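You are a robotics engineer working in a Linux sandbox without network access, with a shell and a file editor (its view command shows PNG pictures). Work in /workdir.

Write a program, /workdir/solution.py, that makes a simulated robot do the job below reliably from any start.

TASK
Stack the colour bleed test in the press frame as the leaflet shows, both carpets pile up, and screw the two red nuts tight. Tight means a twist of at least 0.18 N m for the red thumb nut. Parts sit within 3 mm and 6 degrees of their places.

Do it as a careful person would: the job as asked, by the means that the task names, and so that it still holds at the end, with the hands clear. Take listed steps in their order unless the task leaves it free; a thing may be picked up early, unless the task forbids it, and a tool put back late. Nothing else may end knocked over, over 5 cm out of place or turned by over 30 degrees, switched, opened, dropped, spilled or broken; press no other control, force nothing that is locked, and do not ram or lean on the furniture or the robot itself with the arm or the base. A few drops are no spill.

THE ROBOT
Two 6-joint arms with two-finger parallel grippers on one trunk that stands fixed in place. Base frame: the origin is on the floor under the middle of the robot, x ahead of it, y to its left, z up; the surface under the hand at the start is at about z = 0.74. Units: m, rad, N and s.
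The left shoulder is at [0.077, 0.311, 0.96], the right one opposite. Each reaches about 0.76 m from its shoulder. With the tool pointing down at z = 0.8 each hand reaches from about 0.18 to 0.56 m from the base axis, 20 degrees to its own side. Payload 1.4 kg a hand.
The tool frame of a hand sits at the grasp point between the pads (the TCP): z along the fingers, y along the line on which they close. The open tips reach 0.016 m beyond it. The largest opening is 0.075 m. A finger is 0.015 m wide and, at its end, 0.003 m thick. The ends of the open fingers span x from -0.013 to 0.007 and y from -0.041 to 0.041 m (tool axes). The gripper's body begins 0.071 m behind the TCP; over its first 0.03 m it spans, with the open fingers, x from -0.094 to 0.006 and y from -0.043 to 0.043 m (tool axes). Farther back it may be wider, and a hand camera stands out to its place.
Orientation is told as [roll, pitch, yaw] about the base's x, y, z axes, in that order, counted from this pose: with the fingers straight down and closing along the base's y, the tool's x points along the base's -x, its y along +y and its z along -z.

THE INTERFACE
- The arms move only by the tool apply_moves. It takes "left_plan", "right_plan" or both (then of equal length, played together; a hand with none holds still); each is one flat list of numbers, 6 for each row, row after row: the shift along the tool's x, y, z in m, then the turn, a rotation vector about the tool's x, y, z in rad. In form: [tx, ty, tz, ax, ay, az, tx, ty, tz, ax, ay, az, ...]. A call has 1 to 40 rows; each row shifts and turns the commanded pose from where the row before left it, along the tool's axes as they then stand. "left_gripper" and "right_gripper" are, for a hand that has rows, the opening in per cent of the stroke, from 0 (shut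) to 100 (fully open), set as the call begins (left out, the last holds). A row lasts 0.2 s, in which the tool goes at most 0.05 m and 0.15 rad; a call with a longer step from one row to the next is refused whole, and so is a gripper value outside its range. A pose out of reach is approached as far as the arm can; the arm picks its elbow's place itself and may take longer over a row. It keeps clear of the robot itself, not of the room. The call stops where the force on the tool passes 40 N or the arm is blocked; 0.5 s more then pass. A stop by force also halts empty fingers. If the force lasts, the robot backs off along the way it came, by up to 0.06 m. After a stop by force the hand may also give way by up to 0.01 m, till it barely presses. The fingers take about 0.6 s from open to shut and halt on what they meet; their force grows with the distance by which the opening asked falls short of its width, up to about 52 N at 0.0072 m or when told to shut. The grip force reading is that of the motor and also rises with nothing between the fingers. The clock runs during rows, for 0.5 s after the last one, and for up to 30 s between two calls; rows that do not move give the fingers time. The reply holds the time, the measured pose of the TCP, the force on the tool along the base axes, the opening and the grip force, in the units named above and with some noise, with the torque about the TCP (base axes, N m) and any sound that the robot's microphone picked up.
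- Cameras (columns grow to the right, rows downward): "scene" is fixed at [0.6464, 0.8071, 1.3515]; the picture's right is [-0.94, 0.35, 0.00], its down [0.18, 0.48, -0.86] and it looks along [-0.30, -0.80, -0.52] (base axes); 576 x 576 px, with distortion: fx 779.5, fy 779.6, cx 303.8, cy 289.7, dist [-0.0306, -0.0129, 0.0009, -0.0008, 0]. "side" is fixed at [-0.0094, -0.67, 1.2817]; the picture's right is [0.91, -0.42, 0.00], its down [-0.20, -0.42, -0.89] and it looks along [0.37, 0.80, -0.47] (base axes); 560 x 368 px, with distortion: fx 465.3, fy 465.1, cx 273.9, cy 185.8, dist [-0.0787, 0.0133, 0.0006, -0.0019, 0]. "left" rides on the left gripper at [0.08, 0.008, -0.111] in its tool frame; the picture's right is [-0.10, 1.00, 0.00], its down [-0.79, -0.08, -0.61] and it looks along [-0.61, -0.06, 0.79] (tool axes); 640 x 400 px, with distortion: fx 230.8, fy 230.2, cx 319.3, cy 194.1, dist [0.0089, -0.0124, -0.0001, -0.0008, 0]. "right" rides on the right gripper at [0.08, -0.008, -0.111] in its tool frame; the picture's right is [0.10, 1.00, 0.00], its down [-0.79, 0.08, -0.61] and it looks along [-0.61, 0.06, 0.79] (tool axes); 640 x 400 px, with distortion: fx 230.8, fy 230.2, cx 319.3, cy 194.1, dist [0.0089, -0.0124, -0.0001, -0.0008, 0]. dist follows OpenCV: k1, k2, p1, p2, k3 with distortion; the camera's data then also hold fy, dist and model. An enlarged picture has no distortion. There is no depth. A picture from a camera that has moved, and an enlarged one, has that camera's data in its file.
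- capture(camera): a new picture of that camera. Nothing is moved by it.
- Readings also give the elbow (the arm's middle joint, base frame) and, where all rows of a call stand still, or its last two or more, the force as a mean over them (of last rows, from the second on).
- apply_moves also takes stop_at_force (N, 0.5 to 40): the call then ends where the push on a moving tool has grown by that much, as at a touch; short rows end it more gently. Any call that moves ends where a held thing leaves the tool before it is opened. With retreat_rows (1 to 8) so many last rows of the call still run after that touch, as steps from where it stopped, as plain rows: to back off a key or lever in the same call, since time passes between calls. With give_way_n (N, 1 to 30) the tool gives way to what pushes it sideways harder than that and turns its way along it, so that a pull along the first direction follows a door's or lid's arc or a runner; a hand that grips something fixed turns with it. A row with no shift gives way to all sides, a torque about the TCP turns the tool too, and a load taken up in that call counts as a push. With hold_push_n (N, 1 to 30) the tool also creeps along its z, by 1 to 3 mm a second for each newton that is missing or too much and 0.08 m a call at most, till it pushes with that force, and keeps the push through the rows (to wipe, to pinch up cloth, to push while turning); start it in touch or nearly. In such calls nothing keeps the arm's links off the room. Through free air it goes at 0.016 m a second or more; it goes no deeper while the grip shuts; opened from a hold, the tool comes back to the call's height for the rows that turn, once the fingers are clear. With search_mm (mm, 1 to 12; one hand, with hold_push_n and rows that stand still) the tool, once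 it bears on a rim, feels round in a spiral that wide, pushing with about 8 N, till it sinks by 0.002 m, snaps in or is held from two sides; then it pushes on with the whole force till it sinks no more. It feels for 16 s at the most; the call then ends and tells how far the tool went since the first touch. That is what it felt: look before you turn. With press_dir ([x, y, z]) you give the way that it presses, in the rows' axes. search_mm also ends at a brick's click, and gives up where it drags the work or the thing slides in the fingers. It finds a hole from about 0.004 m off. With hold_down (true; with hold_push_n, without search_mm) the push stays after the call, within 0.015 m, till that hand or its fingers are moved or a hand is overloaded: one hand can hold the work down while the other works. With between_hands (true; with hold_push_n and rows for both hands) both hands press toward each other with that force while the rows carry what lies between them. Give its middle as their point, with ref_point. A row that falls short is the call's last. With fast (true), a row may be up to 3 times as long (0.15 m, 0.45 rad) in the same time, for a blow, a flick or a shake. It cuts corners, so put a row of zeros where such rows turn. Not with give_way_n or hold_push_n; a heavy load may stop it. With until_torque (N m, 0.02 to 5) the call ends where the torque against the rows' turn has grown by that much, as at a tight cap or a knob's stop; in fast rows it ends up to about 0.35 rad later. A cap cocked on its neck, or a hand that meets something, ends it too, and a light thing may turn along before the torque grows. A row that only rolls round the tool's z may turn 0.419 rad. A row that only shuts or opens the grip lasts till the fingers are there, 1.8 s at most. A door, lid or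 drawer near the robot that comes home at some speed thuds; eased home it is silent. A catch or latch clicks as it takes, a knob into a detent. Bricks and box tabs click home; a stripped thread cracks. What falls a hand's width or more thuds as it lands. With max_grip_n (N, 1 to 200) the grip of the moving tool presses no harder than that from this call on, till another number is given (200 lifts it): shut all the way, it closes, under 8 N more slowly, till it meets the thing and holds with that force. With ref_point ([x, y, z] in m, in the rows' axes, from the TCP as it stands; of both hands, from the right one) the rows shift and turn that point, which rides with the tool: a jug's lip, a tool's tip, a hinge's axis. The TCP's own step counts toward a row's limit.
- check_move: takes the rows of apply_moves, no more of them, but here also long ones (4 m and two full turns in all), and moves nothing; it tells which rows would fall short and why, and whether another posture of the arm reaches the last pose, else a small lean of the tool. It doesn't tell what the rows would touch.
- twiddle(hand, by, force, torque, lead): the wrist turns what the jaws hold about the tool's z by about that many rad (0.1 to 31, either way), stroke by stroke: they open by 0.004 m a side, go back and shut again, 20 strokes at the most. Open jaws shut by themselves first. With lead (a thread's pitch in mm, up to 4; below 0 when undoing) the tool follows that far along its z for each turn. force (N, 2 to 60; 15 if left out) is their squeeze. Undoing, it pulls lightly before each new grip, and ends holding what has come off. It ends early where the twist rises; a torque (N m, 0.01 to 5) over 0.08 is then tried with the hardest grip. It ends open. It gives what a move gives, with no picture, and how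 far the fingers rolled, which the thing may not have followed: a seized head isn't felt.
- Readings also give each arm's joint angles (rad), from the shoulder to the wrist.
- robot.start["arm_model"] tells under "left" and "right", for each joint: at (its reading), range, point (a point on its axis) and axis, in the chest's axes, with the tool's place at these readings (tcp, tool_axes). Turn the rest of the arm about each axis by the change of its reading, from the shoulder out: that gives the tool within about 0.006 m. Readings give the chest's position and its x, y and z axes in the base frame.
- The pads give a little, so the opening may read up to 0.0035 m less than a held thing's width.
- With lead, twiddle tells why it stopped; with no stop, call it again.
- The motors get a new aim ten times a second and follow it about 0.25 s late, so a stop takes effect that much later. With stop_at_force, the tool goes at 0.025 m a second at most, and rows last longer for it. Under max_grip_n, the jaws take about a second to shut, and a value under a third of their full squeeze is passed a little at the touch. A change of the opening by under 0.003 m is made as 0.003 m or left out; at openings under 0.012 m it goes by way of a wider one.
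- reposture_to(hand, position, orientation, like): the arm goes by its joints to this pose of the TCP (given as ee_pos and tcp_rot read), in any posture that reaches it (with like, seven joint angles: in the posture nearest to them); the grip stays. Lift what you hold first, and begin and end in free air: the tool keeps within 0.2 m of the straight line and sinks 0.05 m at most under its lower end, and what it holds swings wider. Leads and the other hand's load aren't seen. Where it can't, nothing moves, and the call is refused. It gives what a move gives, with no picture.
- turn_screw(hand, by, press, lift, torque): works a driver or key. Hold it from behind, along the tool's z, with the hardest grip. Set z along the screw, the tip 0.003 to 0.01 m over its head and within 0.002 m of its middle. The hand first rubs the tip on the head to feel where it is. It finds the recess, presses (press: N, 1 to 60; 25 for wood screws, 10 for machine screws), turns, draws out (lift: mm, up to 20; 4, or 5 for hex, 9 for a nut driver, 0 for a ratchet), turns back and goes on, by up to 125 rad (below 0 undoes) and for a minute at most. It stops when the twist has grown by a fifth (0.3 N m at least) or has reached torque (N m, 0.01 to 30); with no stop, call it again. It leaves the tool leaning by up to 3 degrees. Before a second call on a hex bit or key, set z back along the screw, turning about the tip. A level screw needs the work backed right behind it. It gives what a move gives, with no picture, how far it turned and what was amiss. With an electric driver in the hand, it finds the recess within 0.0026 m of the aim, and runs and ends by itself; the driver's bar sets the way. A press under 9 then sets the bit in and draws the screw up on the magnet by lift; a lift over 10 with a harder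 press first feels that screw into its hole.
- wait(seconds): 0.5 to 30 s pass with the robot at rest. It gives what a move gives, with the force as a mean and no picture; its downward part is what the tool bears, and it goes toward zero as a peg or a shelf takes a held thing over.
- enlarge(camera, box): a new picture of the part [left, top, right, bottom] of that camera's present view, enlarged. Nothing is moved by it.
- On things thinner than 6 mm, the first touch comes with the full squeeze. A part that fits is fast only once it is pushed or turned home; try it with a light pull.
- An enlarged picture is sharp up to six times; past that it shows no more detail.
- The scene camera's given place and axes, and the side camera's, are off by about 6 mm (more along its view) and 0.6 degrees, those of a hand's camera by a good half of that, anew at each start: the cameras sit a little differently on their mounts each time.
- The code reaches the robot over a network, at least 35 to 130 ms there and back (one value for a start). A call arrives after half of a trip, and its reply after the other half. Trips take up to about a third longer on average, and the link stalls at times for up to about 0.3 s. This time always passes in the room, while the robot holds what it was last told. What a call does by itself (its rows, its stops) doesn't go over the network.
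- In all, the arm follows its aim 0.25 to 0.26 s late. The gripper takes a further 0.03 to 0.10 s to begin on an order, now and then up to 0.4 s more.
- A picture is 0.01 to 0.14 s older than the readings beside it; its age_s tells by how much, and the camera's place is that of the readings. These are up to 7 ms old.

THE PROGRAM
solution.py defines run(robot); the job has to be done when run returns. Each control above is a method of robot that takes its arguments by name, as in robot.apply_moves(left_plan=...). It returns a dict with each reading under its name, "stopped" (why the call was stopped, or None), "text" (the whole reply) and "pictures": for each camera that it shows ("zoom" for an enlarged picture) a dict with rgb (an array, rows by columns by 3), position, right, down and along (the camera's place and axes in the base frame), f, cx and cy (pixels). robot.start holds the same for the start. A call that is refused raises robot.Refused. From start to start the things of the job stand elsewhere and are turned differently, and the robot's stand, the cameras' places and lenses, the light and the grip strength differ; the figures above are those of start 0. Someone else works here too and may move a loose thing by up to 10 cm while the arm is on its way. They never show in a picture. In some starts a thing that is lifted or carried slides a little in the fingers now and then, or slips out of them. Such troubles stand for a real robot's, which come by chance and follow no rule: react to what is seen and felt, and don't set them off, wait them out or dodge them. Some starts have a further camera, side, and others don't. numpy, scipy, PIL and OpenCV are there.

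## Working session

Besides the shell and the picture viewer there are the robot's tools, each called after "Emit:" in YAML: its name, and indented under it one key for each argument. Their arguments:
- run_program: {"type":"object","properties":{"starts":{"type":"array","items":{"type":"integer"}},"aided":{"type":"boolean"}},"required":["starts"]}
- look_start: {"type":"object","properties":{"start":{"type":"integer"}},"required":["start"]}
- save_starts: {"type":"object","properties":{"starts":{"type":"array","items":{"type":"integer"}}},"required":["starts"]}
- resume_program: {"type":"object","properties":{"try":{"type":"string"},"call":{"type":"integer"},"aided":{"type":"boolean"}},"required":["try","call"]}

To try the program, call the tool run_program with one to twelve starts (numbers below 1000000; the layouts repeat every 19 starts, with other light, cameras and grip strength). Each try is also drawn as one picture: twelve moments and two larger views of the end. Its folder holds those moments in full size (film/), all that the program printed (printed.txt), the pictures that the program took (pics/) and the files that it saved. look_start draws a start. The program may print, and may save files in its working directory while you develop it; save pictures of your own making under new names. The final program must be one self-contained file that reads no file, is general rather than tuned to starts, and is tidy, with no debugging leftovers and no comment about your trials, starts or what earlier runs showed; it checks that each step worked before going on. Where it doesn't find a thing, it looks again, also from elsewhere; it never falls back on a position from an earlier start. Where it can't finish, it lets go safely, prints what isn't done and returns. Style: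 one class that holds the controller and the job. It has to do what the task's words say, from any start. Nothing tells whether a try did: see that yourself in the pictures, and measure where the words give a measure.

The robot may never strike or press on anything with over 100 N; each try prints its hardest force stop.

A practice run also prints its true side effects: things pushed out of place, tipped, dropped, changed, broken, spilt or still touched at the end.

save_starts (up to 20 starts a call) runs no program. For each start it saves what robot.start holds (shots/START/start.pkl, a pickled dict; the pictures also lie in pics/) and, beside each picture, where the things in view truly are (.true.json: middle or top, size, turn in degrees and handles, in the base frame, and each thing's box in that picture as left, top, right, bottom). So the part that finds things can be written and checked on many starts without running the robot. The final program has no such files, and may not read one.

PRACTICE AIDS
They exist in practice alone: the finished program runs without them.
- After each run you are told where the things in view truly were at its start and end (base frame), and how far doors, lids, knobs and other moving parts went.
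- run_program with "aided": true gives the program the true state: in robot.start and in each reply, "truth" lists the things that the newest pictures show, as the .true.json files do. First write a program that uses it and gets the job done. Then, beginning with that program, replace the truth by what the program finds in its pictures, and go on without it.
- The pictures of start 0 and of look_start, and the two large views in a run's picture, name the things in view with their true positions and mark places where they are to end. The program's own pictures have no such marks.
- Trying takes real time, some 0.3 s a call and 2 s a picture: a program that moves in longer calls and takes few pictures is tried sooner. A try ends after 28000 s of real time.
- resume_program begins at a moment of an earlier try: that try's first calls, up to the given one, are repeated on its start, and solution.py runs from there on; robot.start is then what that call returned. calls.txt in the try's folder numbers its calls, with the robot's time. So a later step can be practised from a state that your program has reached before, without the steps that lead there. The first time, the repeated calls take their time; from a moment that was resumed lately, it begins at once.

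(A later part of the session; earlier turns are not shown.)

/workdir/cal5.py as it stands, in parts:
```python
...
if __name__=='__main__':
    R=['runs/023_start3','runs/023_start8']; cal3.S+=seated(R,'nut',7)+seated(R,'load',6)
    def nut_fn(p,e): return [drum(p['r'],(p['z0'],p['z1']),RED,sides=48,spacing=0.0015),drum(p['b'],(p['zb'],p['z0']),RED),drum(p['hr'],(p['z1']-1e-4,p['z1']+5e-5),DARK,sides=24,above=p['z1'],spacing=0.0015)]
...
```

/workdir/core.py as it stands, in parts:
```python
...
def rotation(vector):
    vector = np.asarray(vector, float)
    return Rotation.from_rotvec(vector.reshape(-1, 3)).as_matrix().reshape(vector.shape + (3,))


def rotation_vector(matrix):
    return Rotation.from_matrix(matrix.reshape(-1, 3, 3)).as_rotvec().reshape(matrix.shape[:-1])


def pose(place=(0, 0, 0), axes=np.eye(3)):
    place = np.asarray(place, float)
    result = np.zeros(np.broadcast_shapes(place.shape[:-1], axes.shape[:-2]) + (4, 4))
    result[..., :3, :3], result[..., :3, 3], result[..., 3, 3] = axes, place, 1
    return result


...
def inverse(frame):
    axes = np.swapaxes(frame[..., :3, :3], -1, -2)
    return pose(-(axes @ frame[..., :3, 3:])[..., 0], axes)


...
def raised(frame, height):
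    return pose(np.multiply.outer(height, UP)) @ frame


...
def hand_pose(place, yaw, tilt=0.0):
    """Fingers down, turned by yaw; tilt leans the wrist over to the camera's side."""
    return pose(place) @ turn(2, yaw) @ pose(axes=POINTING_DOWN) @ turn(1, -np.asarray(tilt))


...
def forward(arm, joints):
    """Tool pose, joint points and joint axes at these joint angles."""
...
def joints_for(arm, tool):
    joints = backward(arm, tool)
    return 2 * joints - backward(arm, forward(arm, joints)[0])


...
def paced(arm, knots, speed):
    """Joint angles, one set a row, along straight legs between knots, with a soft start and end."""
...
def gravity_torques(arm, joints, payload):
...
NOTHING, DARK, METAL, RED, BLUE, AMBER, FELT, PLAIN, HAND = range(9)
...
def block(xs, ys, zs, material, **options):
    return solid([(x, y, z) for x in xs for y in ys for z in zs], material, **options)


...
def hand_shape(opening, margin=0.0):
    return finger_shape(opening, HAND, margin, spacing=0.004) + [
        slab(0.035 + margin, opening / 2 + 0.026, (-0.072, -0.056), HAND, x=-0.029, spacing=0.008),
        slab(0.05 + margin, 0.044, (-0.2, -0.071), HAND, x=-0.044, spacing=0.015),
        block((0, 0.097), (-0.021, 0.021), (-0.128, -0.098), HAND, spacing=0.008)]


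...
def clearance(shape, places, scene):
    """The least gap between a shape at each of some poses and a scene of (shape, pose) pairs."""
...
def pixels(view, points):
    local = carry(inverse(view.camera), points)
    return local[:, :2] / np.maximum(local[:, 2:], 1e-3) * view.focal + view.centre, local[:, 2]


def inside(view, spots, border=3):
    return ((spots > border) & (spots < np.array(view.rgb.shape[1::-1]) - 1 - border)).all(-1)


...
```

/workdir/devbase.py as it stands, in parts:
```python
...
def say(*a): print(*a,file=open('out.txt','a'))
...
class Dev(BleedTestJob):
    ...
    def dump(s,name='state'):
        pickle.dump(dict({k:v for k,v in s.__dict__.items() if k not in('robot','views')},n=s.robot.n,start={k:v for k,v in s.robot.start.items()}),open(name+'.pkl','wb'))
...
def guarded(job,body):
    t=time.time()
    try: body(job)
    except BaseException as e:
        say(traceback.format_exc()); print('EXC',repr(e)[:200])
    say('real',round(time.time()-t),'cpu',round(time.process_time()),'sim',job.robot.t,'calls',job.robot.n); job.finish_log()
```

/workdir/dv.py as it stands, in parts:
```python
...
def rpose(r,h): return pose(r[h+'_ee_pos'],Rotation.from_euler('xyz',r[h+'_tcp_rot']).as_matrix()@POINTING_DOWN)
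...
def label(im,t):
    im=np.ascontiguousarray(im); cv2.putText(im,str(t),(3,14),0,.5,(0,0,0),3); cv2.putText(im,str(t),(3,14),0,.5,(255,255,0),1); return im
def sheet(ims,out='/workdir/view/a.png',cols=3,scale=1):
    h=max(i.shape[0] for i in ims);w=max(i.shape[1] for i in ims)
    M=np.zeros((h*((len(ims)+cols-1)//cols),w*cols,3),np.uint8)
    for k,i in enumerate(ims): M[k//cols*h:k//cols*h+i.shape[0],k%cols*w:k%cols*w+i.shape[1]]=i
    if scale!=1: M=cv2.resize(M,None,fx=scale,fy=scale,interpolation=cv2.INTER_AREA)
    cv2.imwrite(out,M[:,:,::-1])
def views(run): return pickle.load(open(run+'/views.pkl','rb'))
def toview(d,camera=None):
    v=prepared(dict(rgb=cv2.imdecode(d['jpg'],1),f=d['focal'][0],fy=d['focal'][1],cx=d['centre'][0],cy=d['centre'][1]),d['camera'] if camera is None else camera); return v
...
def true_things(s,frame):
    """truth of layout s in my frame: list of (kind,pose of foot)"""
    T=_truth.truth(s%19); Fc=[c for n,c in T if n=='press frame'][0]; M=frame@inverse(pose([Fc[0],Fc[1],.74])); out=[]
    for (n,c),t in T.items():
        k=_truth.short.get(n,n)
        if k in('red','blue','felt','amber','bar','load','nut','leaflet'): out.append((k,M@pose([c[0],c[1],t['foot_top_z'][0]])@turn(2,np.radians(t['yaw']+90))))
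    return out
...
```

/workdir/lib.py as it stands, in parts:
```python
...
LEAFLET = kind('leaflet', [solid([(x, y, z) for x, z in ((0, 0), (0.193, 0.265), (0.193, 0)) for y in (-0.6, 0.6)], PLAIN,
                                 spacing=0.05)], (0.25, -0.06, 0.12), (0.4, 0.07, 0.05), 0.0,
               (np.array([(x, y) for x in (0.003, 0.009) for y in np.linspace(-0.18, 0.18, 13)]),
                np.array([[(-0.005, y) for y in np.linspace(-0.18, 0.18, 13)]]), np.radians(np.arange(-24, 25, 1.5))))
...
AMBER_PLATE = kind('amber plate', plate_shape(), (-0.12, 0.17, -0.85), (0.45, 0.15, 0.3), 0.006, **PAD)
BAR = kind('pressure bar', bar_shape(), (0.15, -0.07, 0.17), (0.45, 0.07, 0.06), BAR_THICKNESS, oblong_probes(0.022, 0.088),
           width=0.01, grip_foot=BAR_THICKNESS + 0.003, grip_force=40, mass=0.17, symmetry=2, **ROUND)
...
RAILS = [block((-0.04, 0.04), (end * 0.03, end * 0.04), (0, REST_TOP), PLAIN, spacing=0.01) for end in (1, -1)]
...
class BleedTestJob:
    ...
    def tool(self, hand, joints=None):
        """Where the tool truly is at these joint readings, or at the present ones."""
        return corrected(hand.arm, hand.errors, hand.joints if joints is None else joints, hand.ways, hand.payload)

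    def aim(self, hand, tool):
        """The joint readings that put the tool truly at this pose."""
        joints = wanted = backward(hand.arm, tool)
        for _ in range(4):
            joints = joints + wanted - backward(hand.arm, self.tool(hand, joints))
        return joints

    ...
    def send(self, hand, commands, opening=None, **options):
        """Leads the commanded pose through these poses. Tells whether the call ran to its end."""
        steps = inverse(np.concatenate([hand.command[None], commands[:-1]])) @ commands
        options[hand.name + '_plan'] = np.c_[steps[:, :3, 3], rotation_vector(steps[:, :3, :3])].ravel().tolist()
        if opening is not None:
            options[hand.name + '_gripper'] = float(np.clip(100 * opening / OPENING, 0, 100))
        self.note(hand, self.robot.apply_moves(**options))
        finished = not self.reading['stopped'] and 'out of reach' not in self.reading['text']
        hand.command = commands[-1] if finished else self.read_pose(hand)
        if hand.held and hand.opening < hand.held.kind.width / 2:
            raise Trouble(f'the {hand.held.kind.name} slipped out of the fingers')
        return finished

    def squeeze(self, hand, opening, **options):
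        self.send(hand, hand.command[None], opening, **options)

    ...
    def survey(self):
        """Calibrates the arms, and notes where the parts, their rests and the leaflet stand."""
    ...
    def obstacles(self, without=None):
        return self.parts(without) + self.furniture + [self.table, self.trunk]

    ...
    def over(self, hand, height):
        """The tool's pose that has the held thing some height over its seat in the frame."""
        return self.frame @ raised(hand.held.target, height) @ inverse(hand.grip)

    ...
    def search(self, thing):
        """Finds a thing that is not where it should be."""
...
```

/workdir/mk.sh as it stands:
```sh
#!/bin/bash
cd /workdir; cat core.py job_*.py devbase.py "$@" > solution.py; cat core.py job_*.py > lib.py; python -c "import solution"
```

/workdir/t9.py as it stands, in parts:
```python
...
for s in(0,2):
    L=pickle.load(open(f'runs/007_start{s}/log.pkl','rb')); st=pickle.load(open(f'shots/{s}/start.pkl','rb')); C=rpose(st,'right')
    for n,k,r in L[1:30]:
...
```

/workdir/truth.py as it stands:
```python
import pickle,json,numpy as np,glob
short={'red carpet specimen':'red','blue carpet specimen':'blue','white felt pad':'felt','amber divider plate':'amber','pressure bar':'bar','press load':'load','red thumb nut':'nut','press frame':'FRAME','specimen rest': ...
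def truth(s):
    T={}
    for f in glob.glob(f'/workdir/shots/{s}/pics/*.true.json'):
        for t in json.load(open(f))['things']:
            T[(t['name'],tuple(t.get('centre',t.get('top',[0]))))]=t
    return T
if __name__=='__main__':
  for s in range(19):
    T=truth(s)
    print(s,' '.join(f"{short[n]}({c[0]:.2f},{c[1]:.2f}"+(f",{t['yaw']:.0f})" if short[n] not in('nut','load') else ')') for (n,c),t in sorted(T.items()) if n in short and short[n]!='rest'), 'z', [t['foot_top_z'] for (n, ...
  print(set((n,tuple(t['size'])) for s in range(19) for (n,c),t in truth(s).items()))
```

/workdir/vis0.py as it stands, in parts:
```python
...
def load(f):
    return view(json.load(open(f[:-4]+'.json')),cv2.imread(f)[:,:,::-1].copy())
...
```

```bash
cd /workdir; python - <<'E'
from dv import *
import re
for run in ('runs/023_start15','runs/023_start3','runs/023_start8','runs/023_start6'):
    L=pickle.load(open(run+'/log.pkl','rb')); V=views(run); ns=[d['n'] for d in V if d['tag']==5 and 'grip' in d]; print(run,ns[:8])
    F=None
    for n in range(ns[2],ns[2]+(26 if '15' in run else 13)):
        name,k,r=L[n-1]; h='left' if 'left_plan' in k else 'right'
        if name!='apply_moves': continue
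        F=[t for t in r['truth'] if t['name']=='press frame'][0]
        print(' ',n,len(k.get(h+'_plan',[]))//6,r.get(h+'_force'),[((np.subtract(t['centre'],F['centre'])[:2]*1e3).round().tolist(),round(t['centre'][2]*1e3-754),t['yaw'],t['tilt'],t['foot_top_z'][0]) for t in r.get('truth',[]) if t['name'] in('pressure bar',)])
E
```

```text
runs/023_start15 [293, 296, 301, 312, 317, 346, 349, 353]
  302 1 [1.5, 1.7, -3.4] [([1.0, -1.0], 91, -90.0, 1, 0.831)]
  303 1 [3.5, 2.6, -0.8] [([1.0, -1.0], 89, -90.0, 1, 0.829)]
  304 1 [-1.6, -0.8, -2.3] [([1.0, -2.0], 90, -90.0, 0, 0.829)]
  305 2 [-0.8, -0.9, -1.3] [([4.0, 0.0], 90, -90.0, 0, 0.83)]
  306 24 [-1.4, -0.9, -2.3] [([3.0, 1.0], 91, -90.0, 1, 0.83)]
  307 24 [-4.7, -2.0, -2.2] [([3.0, 2.0], 92, -89.0, 0, 0.831)]
  310 2 [2.2, 1.4, -1.9] [([-2.0, -1.0], 106, -90.0, 1, 0.844)]
  313 1 [-6.3, -4.9, -3.3] [([0.0, 1.0], 108, -90.0, 1, 0.848)]
  314 2 [9.3, 6.1, -1.8] [([0.0, -1.0], 94, -90.0, 1, 0.833)]
  318 1 [-6.5, -4.6, -2.9] [([0.0, -1.0], 94, -90.0, 1, 0.833)]
  319 1 [3.3, 1.7, -0.6] [([1.0, -2.0], 90, -90.0, 0, 0.829)]
  320 1 [3.2, 1.2, -1.1] [([1.0, -1.0], 90, -90.0, 0, 0.829)]
  321 1 [-0.2, 0.2, -1.0] [([1.0, -1.0], 91, -90.0, 0, 0.83)]
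  322 24 [-2.1, -1.9, -2.7] [([1.0, 2.0], 91, -89.0, 1, 0.83)]
  323 24 [-6.3, -3.7, -2.3] [([2.0, 4.0], 91, -89.0, 1, 0.831)]
  326 19 [1.7, 2.4, -1.0] [([-192.0, 115.0], 28, -83.0, 1, 0.767)]
runs/023_start3 [285, 289, 293, 306, 331, 334, 338]
  294 1 [2.6, 1.7, -0.9] [([1.0, 1.0], 95, 90.0, 1, 0.835)]
  295 1 [-0.2, 0.8, -0.8] [([2.0, 1.0], 87, 92.0, 2, 0.826)]
  296 1 [-0.5, 0.1, -2.0] [([2.0, 1.0], 86, 92.0, 2, 0.825)]
  297 2 [-1.8, -0.4, 0.2] [([2.0, 1.0], 85, 92.0, 2, 0.823)]
  298 24 [-1.7, -1.2, -0.1] [([3.0, 0.0], 83, 92.0, 2, 0.82)]
  299 2 [-0.5, 1.1, 1.8] [([3.0, 0.0], 83, 92.0, 2, 0.82)]
  300 24 [-0.7, -0.2, 1.9] [([3.0, 0.0], 82, 92.0, 3, 0.816)]
  301 24 [-2.1, -1.0, 0.9] [([3.0, 0.0], 81, 93.0, 4, 0.816)]
  304 2 [0.1, -0.3, -4.2] [([-1.0, -2.0], 98, 92.0, 4, 0.834)]
runs/023_start8 [329, 332, 336]
  337 1 [1.5, -0.9, -1.6] [([0.0, -1.0], 92, 90.0, 1, 0.831)]
  338 1 [-1.2, 1.5, -1.5] [([-1.0, -1.0], 89, 90.0, 1, 0.828)]
  339 1 [1.0, -1.5, -0.9] [([0.0, 0.0], 85, 90.0, 1, 0.824)]
  340 1 [0.3, -0.1, -2.2] [([-1.0, 0.0], 82, 90.0, 1, 0.821)]
  341 1 [1.2, 0.0, -1.3] [([0.0, 1.0], 80, 90.0, 1, 0.819)]
  342 2 [-0.2, -0.5, -1.7] [([0.0, 0.0], 75, 90.0, 0, 0.815)]
  343 24 [-1.4, 0.4, -2.3] [([1.0, 0.0], 72, 90.0, 0, 0.812)]
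  344 2 [1.4, -0.5, -1.1] [([-1.0, 1.0], 65, 90.0, 1, 0.804)]
  345 2 [-1.5, 2.2, -1.0] [([0.0, 1.0], 59, 90.0, 1, 0.798)]
  346 5 [-0.7, 0.7, -0.3] [([0.0, 0.0], 53, 90.0, 1, 0.792)]
  347 1 [3.7, -1.4, -0.7] [([0.0, 0.0], 53, 90.0, 1, 0.792)]
  348 1 [-2.9, 0.5, 0.2] [([0.0, 0.0], 52, 90.0, 0, 0.792)]
runs/023_start6 [281, 284, 288, 304, 308]
  289 1 [-0.5, 0.1, -0.8] [([-1.0, 1.0], 95, 91.0, 1, 0.834)]
  290 1 [0.2, 0.2, -2.3] [([0.0, 0.0], 91, 91.0, 1, 0.83)]
  291 1 [-0.4, 0.7, -1.5] [([0.0, 0.0], 89, 91.0, 1, 0.828)]
  292 1 [-1.7, -0.2, -1.7] [([0.0, 0.0], 85, 91.0, 0, 0.825)]
  293 1 [-1.9, -2.2, -1.8] [([0.0, -1.0], 81, 91.0, 0, 0.82)]
  294 2 [0.1, 1.4, -1.5] [([0.0, -1.0], 72, 91.0, 0, 0.811)]
  295 2 [0.0, -0.1, -1.9] [([0.0, 0.0], 69, 91.0, 0, 0.808)]
  296 5 [1.0, 5.9, -2.3] [([1.0, 0.0], 60, 90.0, 0, 0.799)]
  297 5 [-0.2, 1.6, 2.6] [([1.0, 0.0], 57, 90.0, 0, 0.797)]
  298 24 [-1.9, -2.6, 0.3] [([1.0, 0.0], 56, 90.0, 1, 0.795)]
  299 24 [0.5, 3.2, -0.1] [([1.0, -1.0], 56, 90.0, 1, 0.795)]
```

```bash
cd /workdir; cat > lagdata.py <<'E'
from dv import *
def lagdata(run):
    L=pickle.load(open(run+'/log.pkl','rb')); st=pickle.load(open(run+'/survey.pkl','rb')); out=[]
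    tags=[(d['n'],d['payload'],d['hand']) for d in views(run)]
    for h in st['hands']:
        cmd=rpose(st['start'],h.name); q=joints_for(h.arm,cmd); c=q.copy()
        for n,(name,k,r) in enumerate(L,1):
            if h.name+'_ee_pos' not in r: continue
            q2=joints_for(h.arm,rpose(r,h.name))
            if h.name+'_plan' in k:
                rows=np.array(k[h.name+'_plan']).reshape(-1,6); path=[]
                for row in rows: cmd=cmd@pose(row[:3],rotation(row[3:])); path.append(cmd)
                cs=joints_for(h.arm,np.array(path)); 
                out.append(dict(run=run,n=n,hand=h.name,q0=q,q=q2,c0=c,cs=cs,rows=len(rows),stopped=r['stopped'],width=r[h.name+'_gripper_width'],grip=r[h.name+'_grasp_force'],arm=h.arm,F=r[h.name+'_force'],raw=np.delete(r[h.name+'_joint angles'],2),late=None))
                c=cs[-1]
                if r['stopped'] or np.abs(c-q2).max()>.06: cmd=rpose(r,h.name); c=q2; out[-1]['stopped']=out[-1]['stopped'] or 'reach'
            elif out and out[-1]['hand']==h.name and out[-1]['n']==n-1: out[-1]['late']=q2
            q=q2
    return out
if __name__=='__main__':
    D=lagdata('runs/023_start15')
    for d in D:
        if 294<=d['n']<=307 or 313<=d['n']<=321: print(d['n'],d['rows'],'dc',((d['cs'][-1]-d['c0'])*1e3).round(0),'dq',((d['q']-d['q0'])*1e3).round(0),'lag',((d['cs'][-1]-d['q'])*1e3).round(0),d['q'].round(2) if d['n']==294 else '')
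E
python lagdata.py
```

```text
294 18 dc [-445.  168. -615.  360. -100. -325.] dq [-437.  153. -608.  360.  -93. -317.] lag [ -5. -11.  -7. -16.   0.  -5.] [0.58 0.95 0.84 0.96 1.8  0.49]
297 1 dc [-10.  -1.  30. -38.  -8.  -9.] dq [ -7.   7.  13. -27.  -1.  -6.] lag [ -7. -20.  14. -29.  -6.  -9.] 
298 1 dc [ -3.  -8.  44. -39.  -7.  -4.] dq [ -6.  -4.  51. -48. -13.  -9.] lag [ -4. -24.   7. -20.   1.  -4.] 
302 1 dc [ 3. -5.  7. -8.  4.  3.] dq [ 1.  2. -5.  3.  0.  1.] lag [ -1. -33.  17. -32.   5.  -1.] 
303 1 dc [  3.  -5.  16. -17.   4.   3.] dq [  1. -13.  32. -28.   1.   5.] lag [  1. -25.   1. -21.   9.  -3.] 
304 1 dc [ 3.  4. -0. -3.  4. -1.] dq [ 2.  4. -6.  5.  5. -1.] lag [  2. -25.   7. -29.   8.  -3.] 
305 2 dc [  3.   3.  12. -15.   2.   0.] dq [  1.  -0.   2. -14.   0.  -0.] lag [  3. -22.  18. -30.  10.  -2.] 
306 24 dc [-0.  0. -0.  0.  0. -0.] dq [  3.  -7.  12. -10.   6.  -0.] lag [  0. -15.   6. -20.   4.  -2.] 
307 24 dc [ 0. -0.  0. -0.  0.  0.] dq [-2.  1. -4.  4. -2. -4.] lag [  2. -16.  10. -24.   6.   2.] 
313 1 dc [ -3. -10.  36. -41.  -4.   3.] dq [-2.  1. -4. -6. -3.  3.] lag [ -2. -32.  32. -42.  -0.   1.] 
314 2 dc [ -3. -11.  62. -58.  -1.   0.] dq [ -5.  -8.  67. -62.  -6.   1.] lag [ -0. -35.  27. -38.   5.   1.] 
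318 1 dc [ 4. -1.  2. -6.  5.  1.] dq [ 1. -0.  0. -3. -0.  0.] lag [  3. -32.  17. -34.   9.   1.] 
319 1 dc [  3.  -0.  11. -13.   5.   0.] dq [  4.  -7.  29. -29.   8.   1.] lag [  3. -25.  -1. -18.   6.   1.] 
320 1 dc [ 3.  5. -4.  2.  0. -0.] dq [ 3. -0.  1. -1.  0.  1.] lag [  3. -19.  -7. -16.   5.  -0.] 
321 1 dc [ 1.  5.  6. -9.  0. -0.] dq [-2.  3. -8.  5. -2. -2.] lag [  6. -16.   7. -30.   8.   2.] 
```

```bash
cd /workdir; cat > lag2.py <<'E'
from lagdata import *
import re
D=[]
for run in sorted(glob.glob('runs/023_*')):
    txt=open(run+'/out.txt').read().split('\n'); free=set(); mode=None; k=0; part=0
    for l in txt:
        if l.startswith('PART'): part=int(l.split()[1])
        if 'PICK' in l: mode='p'; k=0
        elif 'TRUTH  ' in l and mode!='w': mode='w'; k=0
        elif 'REGROUP' in l or 'release' in l or 'squeeze' in l: mode=None
        elif l.strip().startswith('step') and mode:
            k+=1
            if k<=(3 if mode=='p' else 4) and (mode=='p' or part not in(5,6)): free.add(int(l.split()[1]))
    D+=[d for d in lagdata(run) if d['n'] in free and not d['stopped']]
pickle.dump(D,open('free23.pkl','wb')); print(len(D))
im=np.full((720,1080,3),255,np.uint8)
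for j in range(6):
    ox,oy=j%3*360+180,j//3*360+180; s=3.5
    cv2.line(im,(ox-175,oy),(ox+175,oy),(200,200,200)); cv2.line(im,(ox,oy-175),(ox,oy+175),(200,200,200)); cv2.line(im,(ox-87,oy+175),(ox+87,oy-175),(200,200,200))
    for t in range(-40,41,10): cv2.line(im,(int(ox+t*s),oy-3),(int(ox+t*s),oy+3),(0,0,0)); cv2.line(im,(ox-3,int(oy+t*2*s)),(ox+3,int(oy+t*2*s)),(0,0,0))
    for d in D:
        e0=(d['cs'][-1]-d['q0'])[j]*1e3; e1=(d['cs'][-1]-d['q'])[j]*1e3
        cv2.circle(im,(int(ox+np.clip(e0,-50,50)*s),int(oy-e1*2*s)),1,(255,0,0) if d['rows']==1 else (0,0,255),-1)
cv2.imwrite('view/a.png',im[:,:,::-1])
E
python lag2.py
```

```text
512
```

View /workdir/view/a.png

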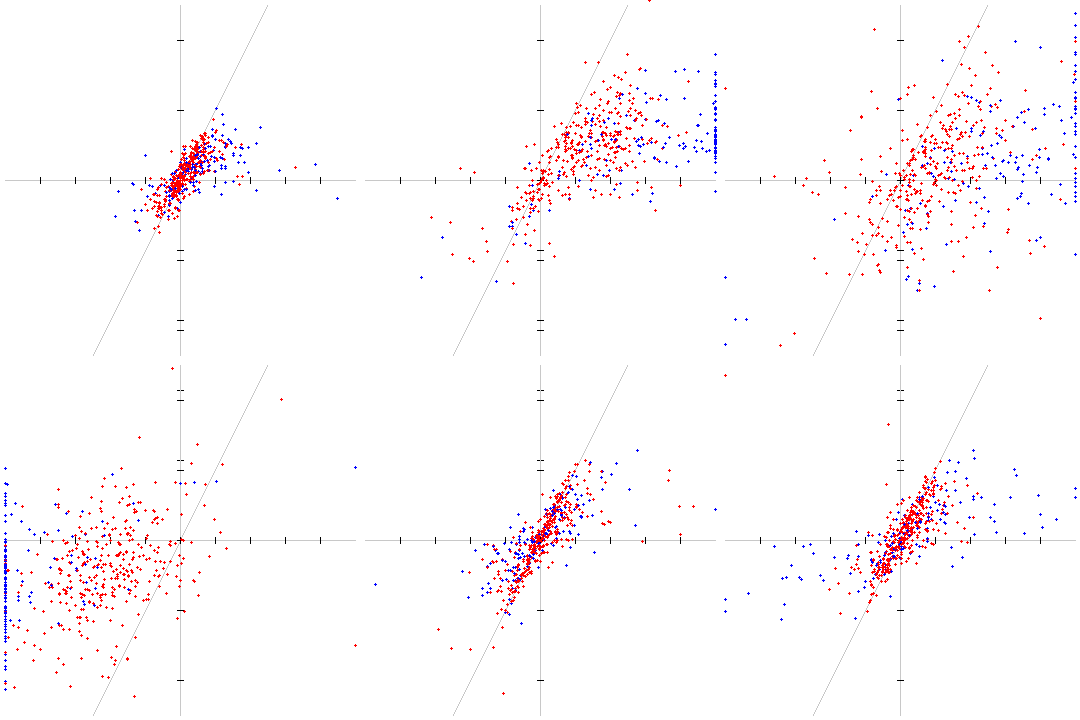

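```bash
cd /workdir; cat > lag3.py <<'E'
from lagdata import *
D=pickle.load(open('free23.pkl','rb')); logs={}
X=[]
for d in D:
    L=logs.setdefault(d['run'],None) or pickle.load(open(d['run']+'/log.pkl','rb')); logs[d['run']]=L
    r=L[d['n']-1][2]; F=np.array(r[d['hand']+'_force']); M=np.array(r[d['hand']+'_moment'])
    T,P,A=forward(d['arm'],d['q']); tau=(A*(np.cross(T[:3,3]-P,F)+M)).sum(1)
    d['tau']=tau; d['lag']=d['cs'][-1]-d['q']; d['g']=gravity_torques(d['arm'],d['q'],0.); d['dq']=d['q']-d['q0']
    d['J']=np.c_[np.cross(A,T[:3,3]-P),A].T
tau=np.array([d['tau'] for d in D]); lag=np.array([d['lag'] for d in D]); dq=np.array([d['dq'] for d in D])
for j in range(6):
    print(j,'corr %.2f'%np.corrcoef(tau[:,j],lag[:,j])[0,1],'k',np.polyfit(lag[:,j],-tau[:,j],1).round(2),'tau pct',np.percentile(-tau[:,j],[2,16,50,84,98]).round(2),'moving+',np.percentile(-tau[dq[:,j]>.006,j],[16,50,84]).round(2),'moving-',np.percentile(-tau[dq[:,j]<-.006,j],[16,50,84]).round(2))
pickle.dump(D,open('free23.pkl','wb'))
K=np.array([80,80,80,40,20,20.])
E_=np.array([d['J']@(-d['tau']/K-d['lag']) for d in D])*1e3
print('aim-cmd cart',E_.mean(0).round(2),E_.std(0).round(2))
for d,e in list(zip(D,E_))[100:125]: print(d['n'],d['rows'],(-d['tau']).round(2),(d['lag']*1e3).round(0),(d['dq']*1e3).round(0),e.round(1))
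E
python lag3.py
```

```text
0 corr -0.15 k [14.64  0.01] tau pct [-0.57 -0.23  0.03  0.28  0.68] moving+ [-0.17  0.05  0.32] moving- [-0.27 -0.17  0.16]
1 corr -0.07 k [7.08 0.04] tau pct [-1.36 -0.5   0.15  0.56  1.28] moving+ [-0.43  0.17  0.49] moving- [-0.09  0.41  1.26]
2 corr -0.11 k [12.55 -0.05] tau pct [-2.38 -1.08  0.05  0.97  2.36] moving+ [-1.07  0.15  1.07] moving- [-1.75 -0.67  0.91]
3 corr -0.03 k [ 3.08 -0.05] tau pct [-2.01 -0.88 -0.05  0.74  2.01] moving+ [-1.77 -0.8  -0.35] moving- [-0.84 -0.02  0.77]
4 corr -0.06 k [ 1.35 -0.01] tau pct [-0.23 -0.11 -0.01  0.1   0.19] moving+ [-0.13  0.    0.09] moving- [-0.08  0.01  0.07]
5 corr -0.07 k [ 2.27 -0.01] tau pct [-0.31 -0.13 -0.01  0.12  0.33] moving+ [-0.11 -0.01  0.13] moving- [-0.13 -0.03  0.07]
aim-cmd cart [ 0.68 -0.25  1.88 -1.52 -2.31 -0.5 ] [ 8.96  5.71  7.75 23.54 36.87  7.08]
318 1 [-0.21  0.67  1.65  1.12  0.02  0.19] [-1.  7.  1. -2. -6.  0.] [ -2.   7.   4. -11.  -6.   0.] [-11.8   8.6  -7.2  31.1  45.6  11.3]
110 2 [-0.15  0.03 -0.49 -0.53  0.11 -0.06] [-1.  6. -2.  7. -1.  3.] [ -5.  41.  37. -81.   0.  23.] [  6.1  -4.2  -0.1 -17.9 -23.6  -6.1]
113 1 [ 0.08  0.27  0.36  0.09 -0.09  0.02] [-4.  4.  0.  2. -3.  3.] [ -6.  31.   3. -23.  -2.   6.] [-2.1  0.4 -0.1  1.8  3.9 -6.2]
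114 1 [ 0.02  0.1  -0.11 -0.19 -0.03 -0.  ] [-5. -2.  4. -4. -5.  7.] [ -2.  25.  -0. -18.  -1.  -1.] [  1.2  -1.6  -0.4  -0.4  -4.  -12.9]
131 2 [-0.35  0.43  0.35  0.09  0.16 -0.03] [  2.   3.   9. -13.   3.  -3.] [  4.  16.  25. -73.   8.   3.] [-0.5  4.1 -0.4  9.9 10.2  8.7]
134 2 [-0.01  0.42  0.4   0.13  0.01 -0.01] [ 3.  3.  7. -8.  5. -1.] [ -1.  30.  14. -38.  -2.  -3.] [-1.8  1.6 -0.6  1.8 12.   2.1]
135 1 [ 0.14  0.36 -0.27 -0.37 -0.05  0.01] [ 3.  5.  2. -4. -0. -1.] [ -0.  16.   8. -19.   5.  -0.] [ 3.3 -1.4  1.4 -7.  -8.7  2.7]
145 2 [-0.12  0.23  0.61  0.46 -0.02  0.02] [ 1. -0.  2. -6. -2. -3.] [ -0.  11.  32. -45. -17.  -5.] [-3.8  5.6 -3.2 19.7 18.4  5.9]
146 1 [-0.09  0.37  0.05 -0.16  0.01 -0.05] [ 2.  3.  4. -9.  0.  1.] [ -2.   2.   9. -17.   1.  -3.] [1.1 1.2 0.  2.6 0.9 0.5]
149 1 [-0.23  0.36  0.5   0.27  0.1   0.03] [-1.  4. -6. -0. -1. -0.] [  1.   3.  21. -23.   2.   2.] [-2.7  5.7 -3.5 18.6  9.9  5.5]
150 1 [-0.14  0.1   0.11  0.04  0.07 -0.  ] [-2.  8. -9. -1.  0.  2.] [ 1.  3. -0. -2. -0. -1.] [-1.8  2.4  0.1  6.7  1.  -2.1]
166 2 [-0.31 -0.17 -1.31 -0.92  0.16 -0.11] [ 3.  6.  3. -9.  7.  6.] [-13.  66.  28. -90.  -3.  -5.] [ 12.7  -3.6   5.  -16.1 -37.9  -3.7]
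169 1 [ 0.17  0.38  0.4   0.05 -0.12  0.01] [ -1.   5.   6. -13.   0.   4.] [  5.  21.   4. -31.   8.   1.] [-3.5 -0.1  0.2  0.9 14.2 -7. ]
170 1 [-0.06  0.12  0.3   0.16  0.04 -0.02] [ -0.   2.   8. -15.   0.   4.] [  0.  23.   7. -27.  -3.   1.] [-2.   1.6  0.9  8.  11.2 -3.8]
179 2 [-0.12  0.43  0.26  0.    0.04 -0.02] [ 6.  6. -4.  1. 10. -1.] [  4.  23.  16. -28.   8.  -2.] [ 0.2  2.8 -1.5 -0.8  9.6  6. ]
180 1 [ 0.32 -0.49 -0.76 -0.53 -0.09 -0.04] [ 4.  1. -2. -5.  8.  1.] [ 7. 19. -5. -2. 11.  1.] [  2.   -5.3   4.5 -24.8  -5.4  -4.8]
183 1 [ 0.23 -1.19 -2.07 -1.46 -0.04 -0.15] [  1.  -1.   5. -10.   9.   4.] [  0.   1.   2. -11.  -1.  -1.] [ 10.3 -15.6  13.4 -61.4 -39.6 -14.3]
184 1 [0.01 0.63 1.32 1.   0.03 0.13] [-1. -0. 10. -9.  8.  3.] [ -1.   1.   6. -14.   1.   2.] [-8.7  7.9 -5.4 32.9 36.9  1.6]
272 2 [-0.37  0.18 -0.12 -0.18  0.19 -0.11] [  2.   5.   6. -11.  -8.  -1.] [  5.  61.  22. -83.  -0. -27.] [ 3.1  4.5  2.  17.3 -7.6  6.8]
276 1 [-0.21 -0.29 -1.26 -0.76  0.07 -0.13] [  4.  -2.   5. -10.  -1.   3.] [ -6.  30.   8. -29. -13.  -7.] [ 12.3   0.9   5.1   0.4 -34.9  -1.5]
277 1 [ 0.08  0.22  0.96  0.59 -0.05  0.13] [ -0.   1.  11. -19.   1.   4.] [  6.  13.   1. -16.   2.   2.] [-9.2  0.7 -2.   3.3 37.6 -0.3]
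286 1 [-0.32 -0.68 -1.26 -0.83  0.14 -0.13] [ 4. -1. -1. -5.  5.  4.] [  9.  41. -27.  10.   5.  -1.] [ 10.   -4.5   8.1 -26.5 -31.6  -1.6]
287 1 [ 0.09  0.27  0.3   0.13  0.01 -0.  ] [ 4.  1.  5. -8.  8.  3.] [  2.  -0.   1. -13.   3.   3.] [-1.2  1.9 -0.9  3.7 11.6 -2.2]
290 1 [-0.08  0.07 -1.1  -1.01  0.07 -0.11] [ 5.  4.  4. -7. 11.  5.] [  0.   3.  10. -15.   2.   1.] [  9.1  -7.    7.2 -33.5 -26.2  -6.5]
291 1 [ 0.08  0.33  0.36  0.19 -0.02  0.03] [ 4.  4.  5. -7. 11.  8.] [-0.  7.  6. -9.  3. -1.] [-1.9  1.8 -0.5  1.  14.1 -5.8]
```

```bash
cd /workdir; cat >> dv.py <<'E'
def restored(run,name):
    d=pickle.load(open(f'{run}/{name}.pkl','rb')); j=BleedTestJob(SimpleNamespace(start=d['start'])); j.frame=d['frame']; j.frame_guess=d['frame_guess']
    for h,o in zip(j.hands,d['hands']): h.__dict__.update(o.__dict__); h.held=None
    for t,o in zip(j.things,d['things']): t.pose,t.lost,t.seat=o.pose,o.lost,o.seat
    j.furniture=[(RAILS if len(a)==2 else LEAFLET.shape,b) for a,b in d['furniture']]; return j
E
python - <<'E'
from dv import *
run='runs/023_start4'; j=restored(run,'p4'); d=[d for d in views(run) if d['n']==289][0]; h=j.hands[1]; h.joints=d['joints']; h.held=j.things[5]; h.grip=d['grip2']; h.opening=.0092; h.payload=.17
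goal=j.over(h,h.held.entry+.025); ends=np.array([j.tool(h),goal]); scene=j.obstacles(h.held)
for rise in np.arange(0,.17,.04):
    t0=time.time()
    tops=raised(ends,np.maximum(0,ends[:,2,3].min()+rise-ends[:,2,3])); A=j.aim(h,np.array([ends[0],*tops,goal])); knots=np.clip(A,*(h.arm.limits+[.02,-.02]).T)
    tools=j.tool(h,paced(h.arm,knots,.012)); g1=clearance(hand_shape(h.opening),tools,scene); g2=clearance(h.held.shape,tools@h.grip,scene)
    print(rise,A[1:3].round(2).tolist(),round(time.time()-t0,2)); print((g1*1e3).round().astype(int)[::2],(g2*1e3).round().astype(int)[::2])
E
```

```text
0.0 [[0.96, 0.8, 1.56, 0.85, 1.23, 1.34], [1.02, 0.7, 1.35, 1.04, 1.93, -1.57]] 0.19
[23 26 26 28 31 34 38 42 36 29 39 42 48 50] [23 22 22 10 18  9 -3  3  8  6  9 15 16 26]
0.04 [[0.96, 0.73, 1.51, 0.97, 1.23, 1.34], [1.02, 0.7, 1.35, 1.04, 1.93, -1.57]] 0.17
[21 16 19 25 31 40 35 43 50 45 37 43 46 40 50] [24  8 -7 -7 -5 -4 -4  0 12 19 15 16 19 10 23]
0.08 [[0.96, 0.67, 1.44, 1.09, 1.23, 1.34], [1.02, 0.7, 1.35, 1.04, 1.93, -1.57]] 0.16
[21 17 22 21 23 31 38 40 44 45 50 48 49 50 46 43 50] [ 24   9  -5  -6 -14 -25 -30 -25 -18  -2  14  30  27  25  26  13  23]
0.12 [[0.96, 0.63, 1.35, 1.23, 1.23, 1.34], [1.02, 0.67, 1.27, 1.15, 1.93, -1.57]] 0.14
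[22 18 23 23 18 23 25 28 31 48 47 50 50 50 50 50 50 50 50 50] [ 24   9  -3  -3  -4   7   5  -2  -9 -17 -14   4  18  33  50  44  39  48  49  30]
0.16 [[0.95, 0.61, 1.22, 1.38, 1.23, 1.34], [1.02, 0.66, 1.13, 1.3, 1.93, -1.57]] 0.12
[22 19 25 26 24 25 45 50 50 50 48 50 50 50 50 50 50 50 50 50 50 50 50] [24  9 -2 -1 -1  9 32 48 38 34 27 17 13 15 28 50 50 50 50 50 50 49 30]
```

```bash
cd /workdir; python - <<'E'
from dv import *
ims=[]
for run,ns in (('runs/023_start12',(302,)),('runs/023_start12',None),('runs/023_start4',None)):
    V=views(run)
    ds=[d for d in V if d['n'] in ns] if ns else [d for d in V if d['full'] and d['camera'][0,3]<.34 and d['camera'][2,3]>1][1:3 if '12' in run else 2]
    for d in ds:
        v=toview(d); im=v.rgb.copy()
        for x,z,col in ((.175,.873,(255,0,0)),(.175,.805,(255,255,0)),(.155,.873,(0,255,0))):
            u,dep=pixels(v,np.array([(x,y,z) for y in np.arange(-.41,.41,.004)]))
            for p in u[(dep>.02)&inside(v,u)]: cv2.circle(im,tuple(p.astype(int)),1,col,-1)
        ims.append(label(im,str(d['n'])+str(d['camera'][:3,3].round(2))))
sheet(ims[:4],cols=2)
E
```

```text
(no output)
```

View /workdir/view/a.png

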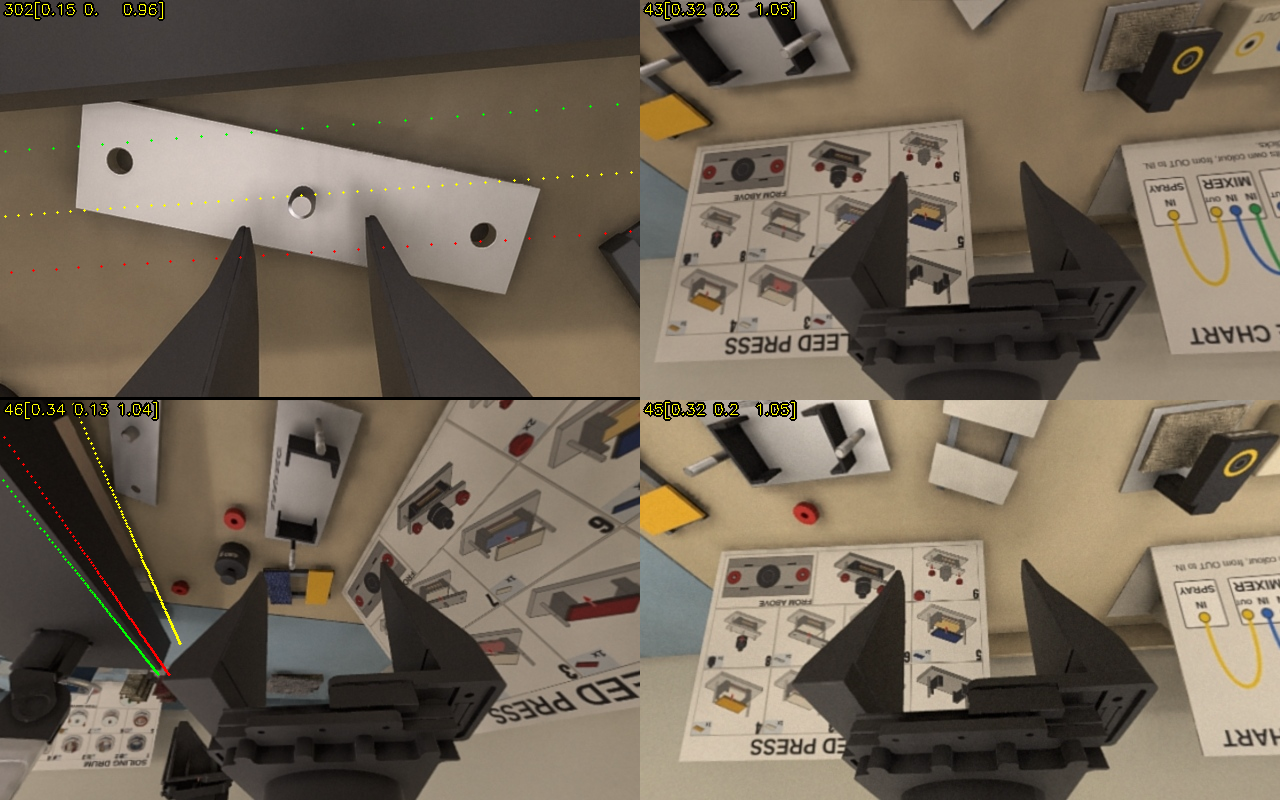

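```bash
cd /workdir; python - <<'E'
from dv import *
V={d['n']:d for d in views('runs/023_start12')}
def line(n,uv):
    v=toview(V[n]); r=np.r_[(np.array(uv)-v.centre)/v.focal,1]@v.camera[:3,:3].T; return v.camera[[0,2],3],r[[0,2]]
def col(n,x,y0,y1):
    g=toview(V[n]).channels[y0:y1,x,0]; d=np.abs(np.diff(g)); return [(y0+i+.5,round(float(g[i+3]-g[i-2]))) for i in range(2,len(d)-3) if d[i]>1.5 and d[i]>=d[i-1] and d[i]>d[i+1]]
def row(n,y,x0,x1):
    g=toview(V[n]).channels[y,x0:x1,0]; d=np.abs(np.diff(g)); return [(x0+i+.5,round(float(g[i+3]-g[i-2]))) for i in range(2,len(d)-3) if d[i]>1.5 and d[i]>=d[i-1] and d[i]>d[i+1]]
print(col(302,320,40,100),row(46,120,0,130))
a=col(302,320,40,100); b=row(46,120,0,130)
for p,q in ((a[0][0],b[0][0]),(a[-1][0],b[1][0])):
    (o1,r1),(o2,r2)=line(302,(320,p)),line(46,(q,120)); t=np.linalg.solve(np.c_[r1,-r2],o2-o1); print(o1+t[0]*r1)
E
grep -h "robot's body" runs/0*/out.txt | wc -l; grep -l "robot's body" runs/0*/out.txt
```

```text
[(64.5, -4), (82.5, 26)] [(43.5, -46), (105.5, 36), (118.5, -12)]
[0.1446 0.8571]
[0.1445 0.7927]
21
runs/023_start12/out.txt
runs/023_start4/out.txt
runs/023_start6/out.txt
```

```bash
cd /workdir; cat > e13.py <<'E'
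import re
def body(j):
    h=j.hands[0]
    for op in (.075,.03):
      j.squeeze(h,op)
      for yaw,tilt,z,y in ((-90,0,.76,.15),(-90,0,.80,.15),(-90,0,.86,.15),(0,0,.76,.15),(0,-19,.77,0.),(0,15,.76,.15),(-45,0,.76,.15),(90,0,.76,.35),(-90,20,.76,0.0),(0,0,.9,.1)):
        P=np.array([hand_pose((.3-.004*i,y,z),np.radians(yaw),np.radians(tilt)) for i in range(38)]); C=np.concatenate([h.command[None],P[:1]@pose((0,0,-.1)),P])
        st=inverse(C[:-1])@C[1:]
        try: r=j.robot.r.check_move(left_plan=np.c_[st[:,:3,3],rotation_vector(st[:,:3,:3])].ravel().tolist())
        except Exception as e: say('ref',e); continue
        m=re.search(r'row (\d+)',r['text']); k=int(m.group(1))-2 if m else -1
        g=clearance(hand_shape(op),P[k][None],[([block((-.1,.145),(-.41,.41),(.793,.858),HAND,spacing=.01)],np.eye(4))])
        say(op,yaw,tilt,z,y,'x=%.3f'%P[k][0,3],'gap',g,r['text'][:230].replace('\n',' '))
def run(robot): guarded(Dev(robot),body)
E
./mk.sh e13.py
```

```text
(no output)
```

Emit:
run_program:
  starts: [0]
  aided: true

```text
start 0: the program ran to its end; ended at 5 s after 22 calls; force stops 0; side effects: none; picture: runs/024_start0/film.png
truly, at the start (base frame, m): red carpet specimen middle [0.31, 0.208, 0.757], turned -81.0 degrees; white felt pad middle [0.385, 0.217, 0.755], turned -80.0 degrees; amber divider plate middle [0.418, -0.179, 0.755], turned -95.0 degrees; blue carpet specimen middle [0.343, -0.175, 0.757], turned -91.0 degrees; white felt pad middle [0.459, 0.227, 0.755], turned -85.0 degrees; pressure bar middle [0.217, 0.152, 0.754], turned -86.0 degrees; press load middle [0.219, -0.186, 0.771], turned -147.0 degrees; red thumb nut middle [0.473, 0.011, 0.75], turned 32.0 degrees; red thumb nut middle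 [0.258, -0.101, 0.75], turned 90.0 degrees; specimen rest middle [0.38, -0.177, 0.746], turned -93.0 degrees; blue tube plug middle [0.226, 0.453, 0.747], turned 1.0 degrees; blue tube plug middle [0.306, 0.453, 0.747], turned 1.0 degrees; press frame middle [0.385, 0.025, 0.783], turned -90.0 degrees; green tube plug middle [0.266, 0.633, 0.747], turned 1.0 degrees; green tube plug middle [0.186, 0.633, 0.747], turned 1.0 degrees; yellow tube plug middle [0.346, 0.633, 0.747], turned 1.0 degrees
truly, at the end (base frame, m): red carpet specimen middle [0.31, 0.208, 0.757], turned -81.0 degrees; white felt pad middle [0.385, 0.217, 0.755], turned -80.0 degrees; amber divider plate middle [0.418, -0.179, 0.755], turned -95.0 degrees; blue carpet specimen middle [0.343, -0.175, 0.757], turned -91.0 degrees; white felt pad middle [0.459, 0.227, 0.755], turned -85.0 degrees; pressure bar middle [0.217, 0.152, 0.754], turned -86.0 degrees; press load middle [0.219, -0.186, 0.771], turned -147.0 degrees; red thumb nut middle [0.473, 0.011, 0.75], turned 32.0 degrees; red thumb nut middle [0.258, -0.101, 0.75], turned 90.0 degrees; specimen rest middle [0.38, -0.177, 0.746], turned -93.0 degrees; blue tube plug middle [0.226, 0.453, 0.747], turned 1.0 degrees; blue tube plug middle [0.306, 0.453, 0.747], turned 1.0 degrees; press frame middle [0.385, 0.025, 0.783], turned -90.0 degrees; green tube plug middle [0.266, 0.633, 0.747], turned 1.0 degrees; green tube plug middle [0.186, 0.633, 0.747], turned 1.0 degrees; yellow tube plug middle [0.346, 0.633, 0.747], turned 1.0 degrees
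```

```bash
cd /workdir; cut -c1-250 runs/024_start0/out.txt
```

```text
    squeeze 1 0.0752 0.1
0.075 -90 0 0.76 0.15 x=0.224 gap [0.0145] left hand would fall short: row 21, 22, 23, 24, 25, 26, 27, 28, 29, 30, 31, 32, 33, 34, 35, 36, 37, 38, 39 (row 21: the arm would meet the robot's body; short by 0.003 m and 0.0 rad; no clear posture reaches
0.075 -90 0 0.8 0.15 x=0.224 gap [0.0126] left hand would fall short: row 21, 22, 23, 24, 25, 26, 27, 28, 29, 30, 31, 32, 33, 34, 35, 36, 37, 38, 39 (row 21: the arm would meet the robot's body; short by 0.003 m and 0.0 rad; no clear posture reaches 
0.075 -90 0 0.86 0.15 x=0.200 gap [0.0103] left hand would fall short: row 27, 28, 29, 30, 31, 32, 33, 34, 35, 36, 37, 38, 39 (row 27: the arm would meet the robot's body; short by 0.007 m and 0.0 rad; no clear posture reaches the last pose from here
0.075 0 0 0.76 0.15 x=0.164 gap [0.] left hand would fall short: row 36, 37, 38, 39 (row 36: the arm would meet the robot's body; short by 0.007 m and 0.0 rad; no clear posture reaches the last pose from here; it does with the tool turned by [0.0, 0.
0.075 0 -19 0.77 0.0 x=0.160 gap [0.0125] left hand would fall short: row 37, 38, 39 (row 37: the arm would meet the robot's body; short by 0.004 m and 0.0 rad; no clear posture reaches the last pose from here; it does with the tool turned by [0.0, 0
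0.075 0 15 0.76 0.15 x=0.288 gap [0.0158] left hand would fall short: row 5, 6, 7, 8, 9, 10, 11, 12, 13, 14, 15, 16, 17, 18, 19, 20, 21, 22, 23, 24, 25, 26, 27, 28, 29, 30, 31, 32, 33, 34, 35, 36, 37, 38, 39 (row 5: the arm would meet the robot's bod
0.075 -45 0 0.76 0.15 x=0.208 gap [0.] left hand would fall short: row 25, 26, 27, 28, 29, 30, 31, 32, 33, 34, 35, 36, 37, 38, 39 (row 25: the arm would meet the robot's body; short by 0.004 m and 0.0 rad; no clear posture reaches the last pose from 
0.075 90 0 0.76 0.35 x=0.224 gap [0.0145] left hand would fall short: row 21, 22, 23, 24, 25, 26, 27, 28, 29, 30, 31, 32, 33, 34, 35, 36, 37, 38, 39 (row 21: the arm would meet the robot's body; short by 0.003 m and 0.0 rad; no clear posture reaches 
0.075 -90 20 0.76 0.0 x=0.224 gap [0.0145] left hand would fall short: row 21, 22, 23, 24, 25, 26, 27, 28, 29, 30, 31, 32, 33, 34, 35, 36, 37, 38, 39 (row 21: the arm would meet the robot's body; short by 0.003 m and 0.0 rad; no clear posture reaches
0.075 0 0 0.9 0.1 x=0.152 gap [0.026] every row is in reach
    squeeze 2 0.0304 0.1
0.03 -90 0 0.76 0.15 x=0.204 gap [0.015] left hand would fall short: row 26, 27, 28, 29, 30, 31, 32, 33, 34, 35, 36, 37, 38, 39 (row 26: the arm would meet the robot's body; short by 0.003 m and 0.0 rad; no clear posture reaches the last pose from he
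0.03 -90 0 0.8 0.15 x=0.200 gap [0.0112] left hand would fall short: row 27, 28, 29, 30, 31, 32, 33, 34, 35, 36, 37, 38, 39 (row 27: the arm would meet the robot's body; short by 0.005 m and 0.0 rad; no clear posture reaches the last pose from here)
0.03 -90 0 0.86 0.15 x=0.180 gap [0.0125] left hand would fall short: row 32, 33, 34, 35, 36, 37, 38, 39 (row 32: the arm would meet the robot's body; short by 0.005 m and 0.0 rad; no clear posture reaches the last pose from here)
0.03 0 0 0.76 0.15 x=0.164 gap [0.] left hand would fall short: row 36, 37, 38, 39 (row 36: the arm would meet the robot's body; short by 0.007 m and 0.0 rad; no clear posture reaches the last pose from here; it does with the tool turned by [0.0, 0.5
0.03 0 -19 0.77 0.0 x=0.160 gap [0.0125] left hand would fall short: row 37, 38, 39 (row 37: the arm would meet the robot's body; short by 0.004 m and 0.0 rad; no clear posture reaches the last pose from here; it does with the tool turned by [0.0, 0.
0.03 0 15 0.76 0.15 x=0.288 gap [0.0158] left hand would fall short: row 5, 6, 7, 8, 9, 10, 11, 12, 13, 14, 15, 16, 17, 18, 19, 20, 21, 22, 23, 24, 25, 26, 27, 28, 29, 30, 31, 32, 33, 34, 35, 36, 37, 38, 39 (row 5: the arm would meet the robot's body
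0.03 -45 0 0.76 0.15 x=0.192 gap [0.] left hand would fall short: row 29, 30, 31, 32, 33, 34, 35, 36, 37, 38, 39 (row 29: the arm would meet the robot's body; short by 0.004 m and 0.0 rad; no clear posture reaches the last pose from here)
0.03 90 0 0.76 0.35 x=0.204 gap [0.015] left hand would fall short: row 26, 27, 28, 29, 30, 31, 32, 33, 34, 35, 36, 37, 38, 39 (row 26: the arm would meet the robot's body; short by 0.003 m and 0.0 rad; no clear posture reaches the last pose from her
0.03 -90 20 0.76 0.0 x=0.204 gap [0.015] left hand would fall short: row 26, 27, 28, 29, 30, 31, 32, 33, 34, 35, 36, 37, 38, 39 (row 26: the arm would meet the robot's body; short by 0.003 m and 0.0 rad; no clear posture reaches the last pose from he
0.03 0 0 0.9 0.1 x=0.152 gap [0.026] every row is in reach
real 8 cpu 1 sim 3.4 calls 2
```

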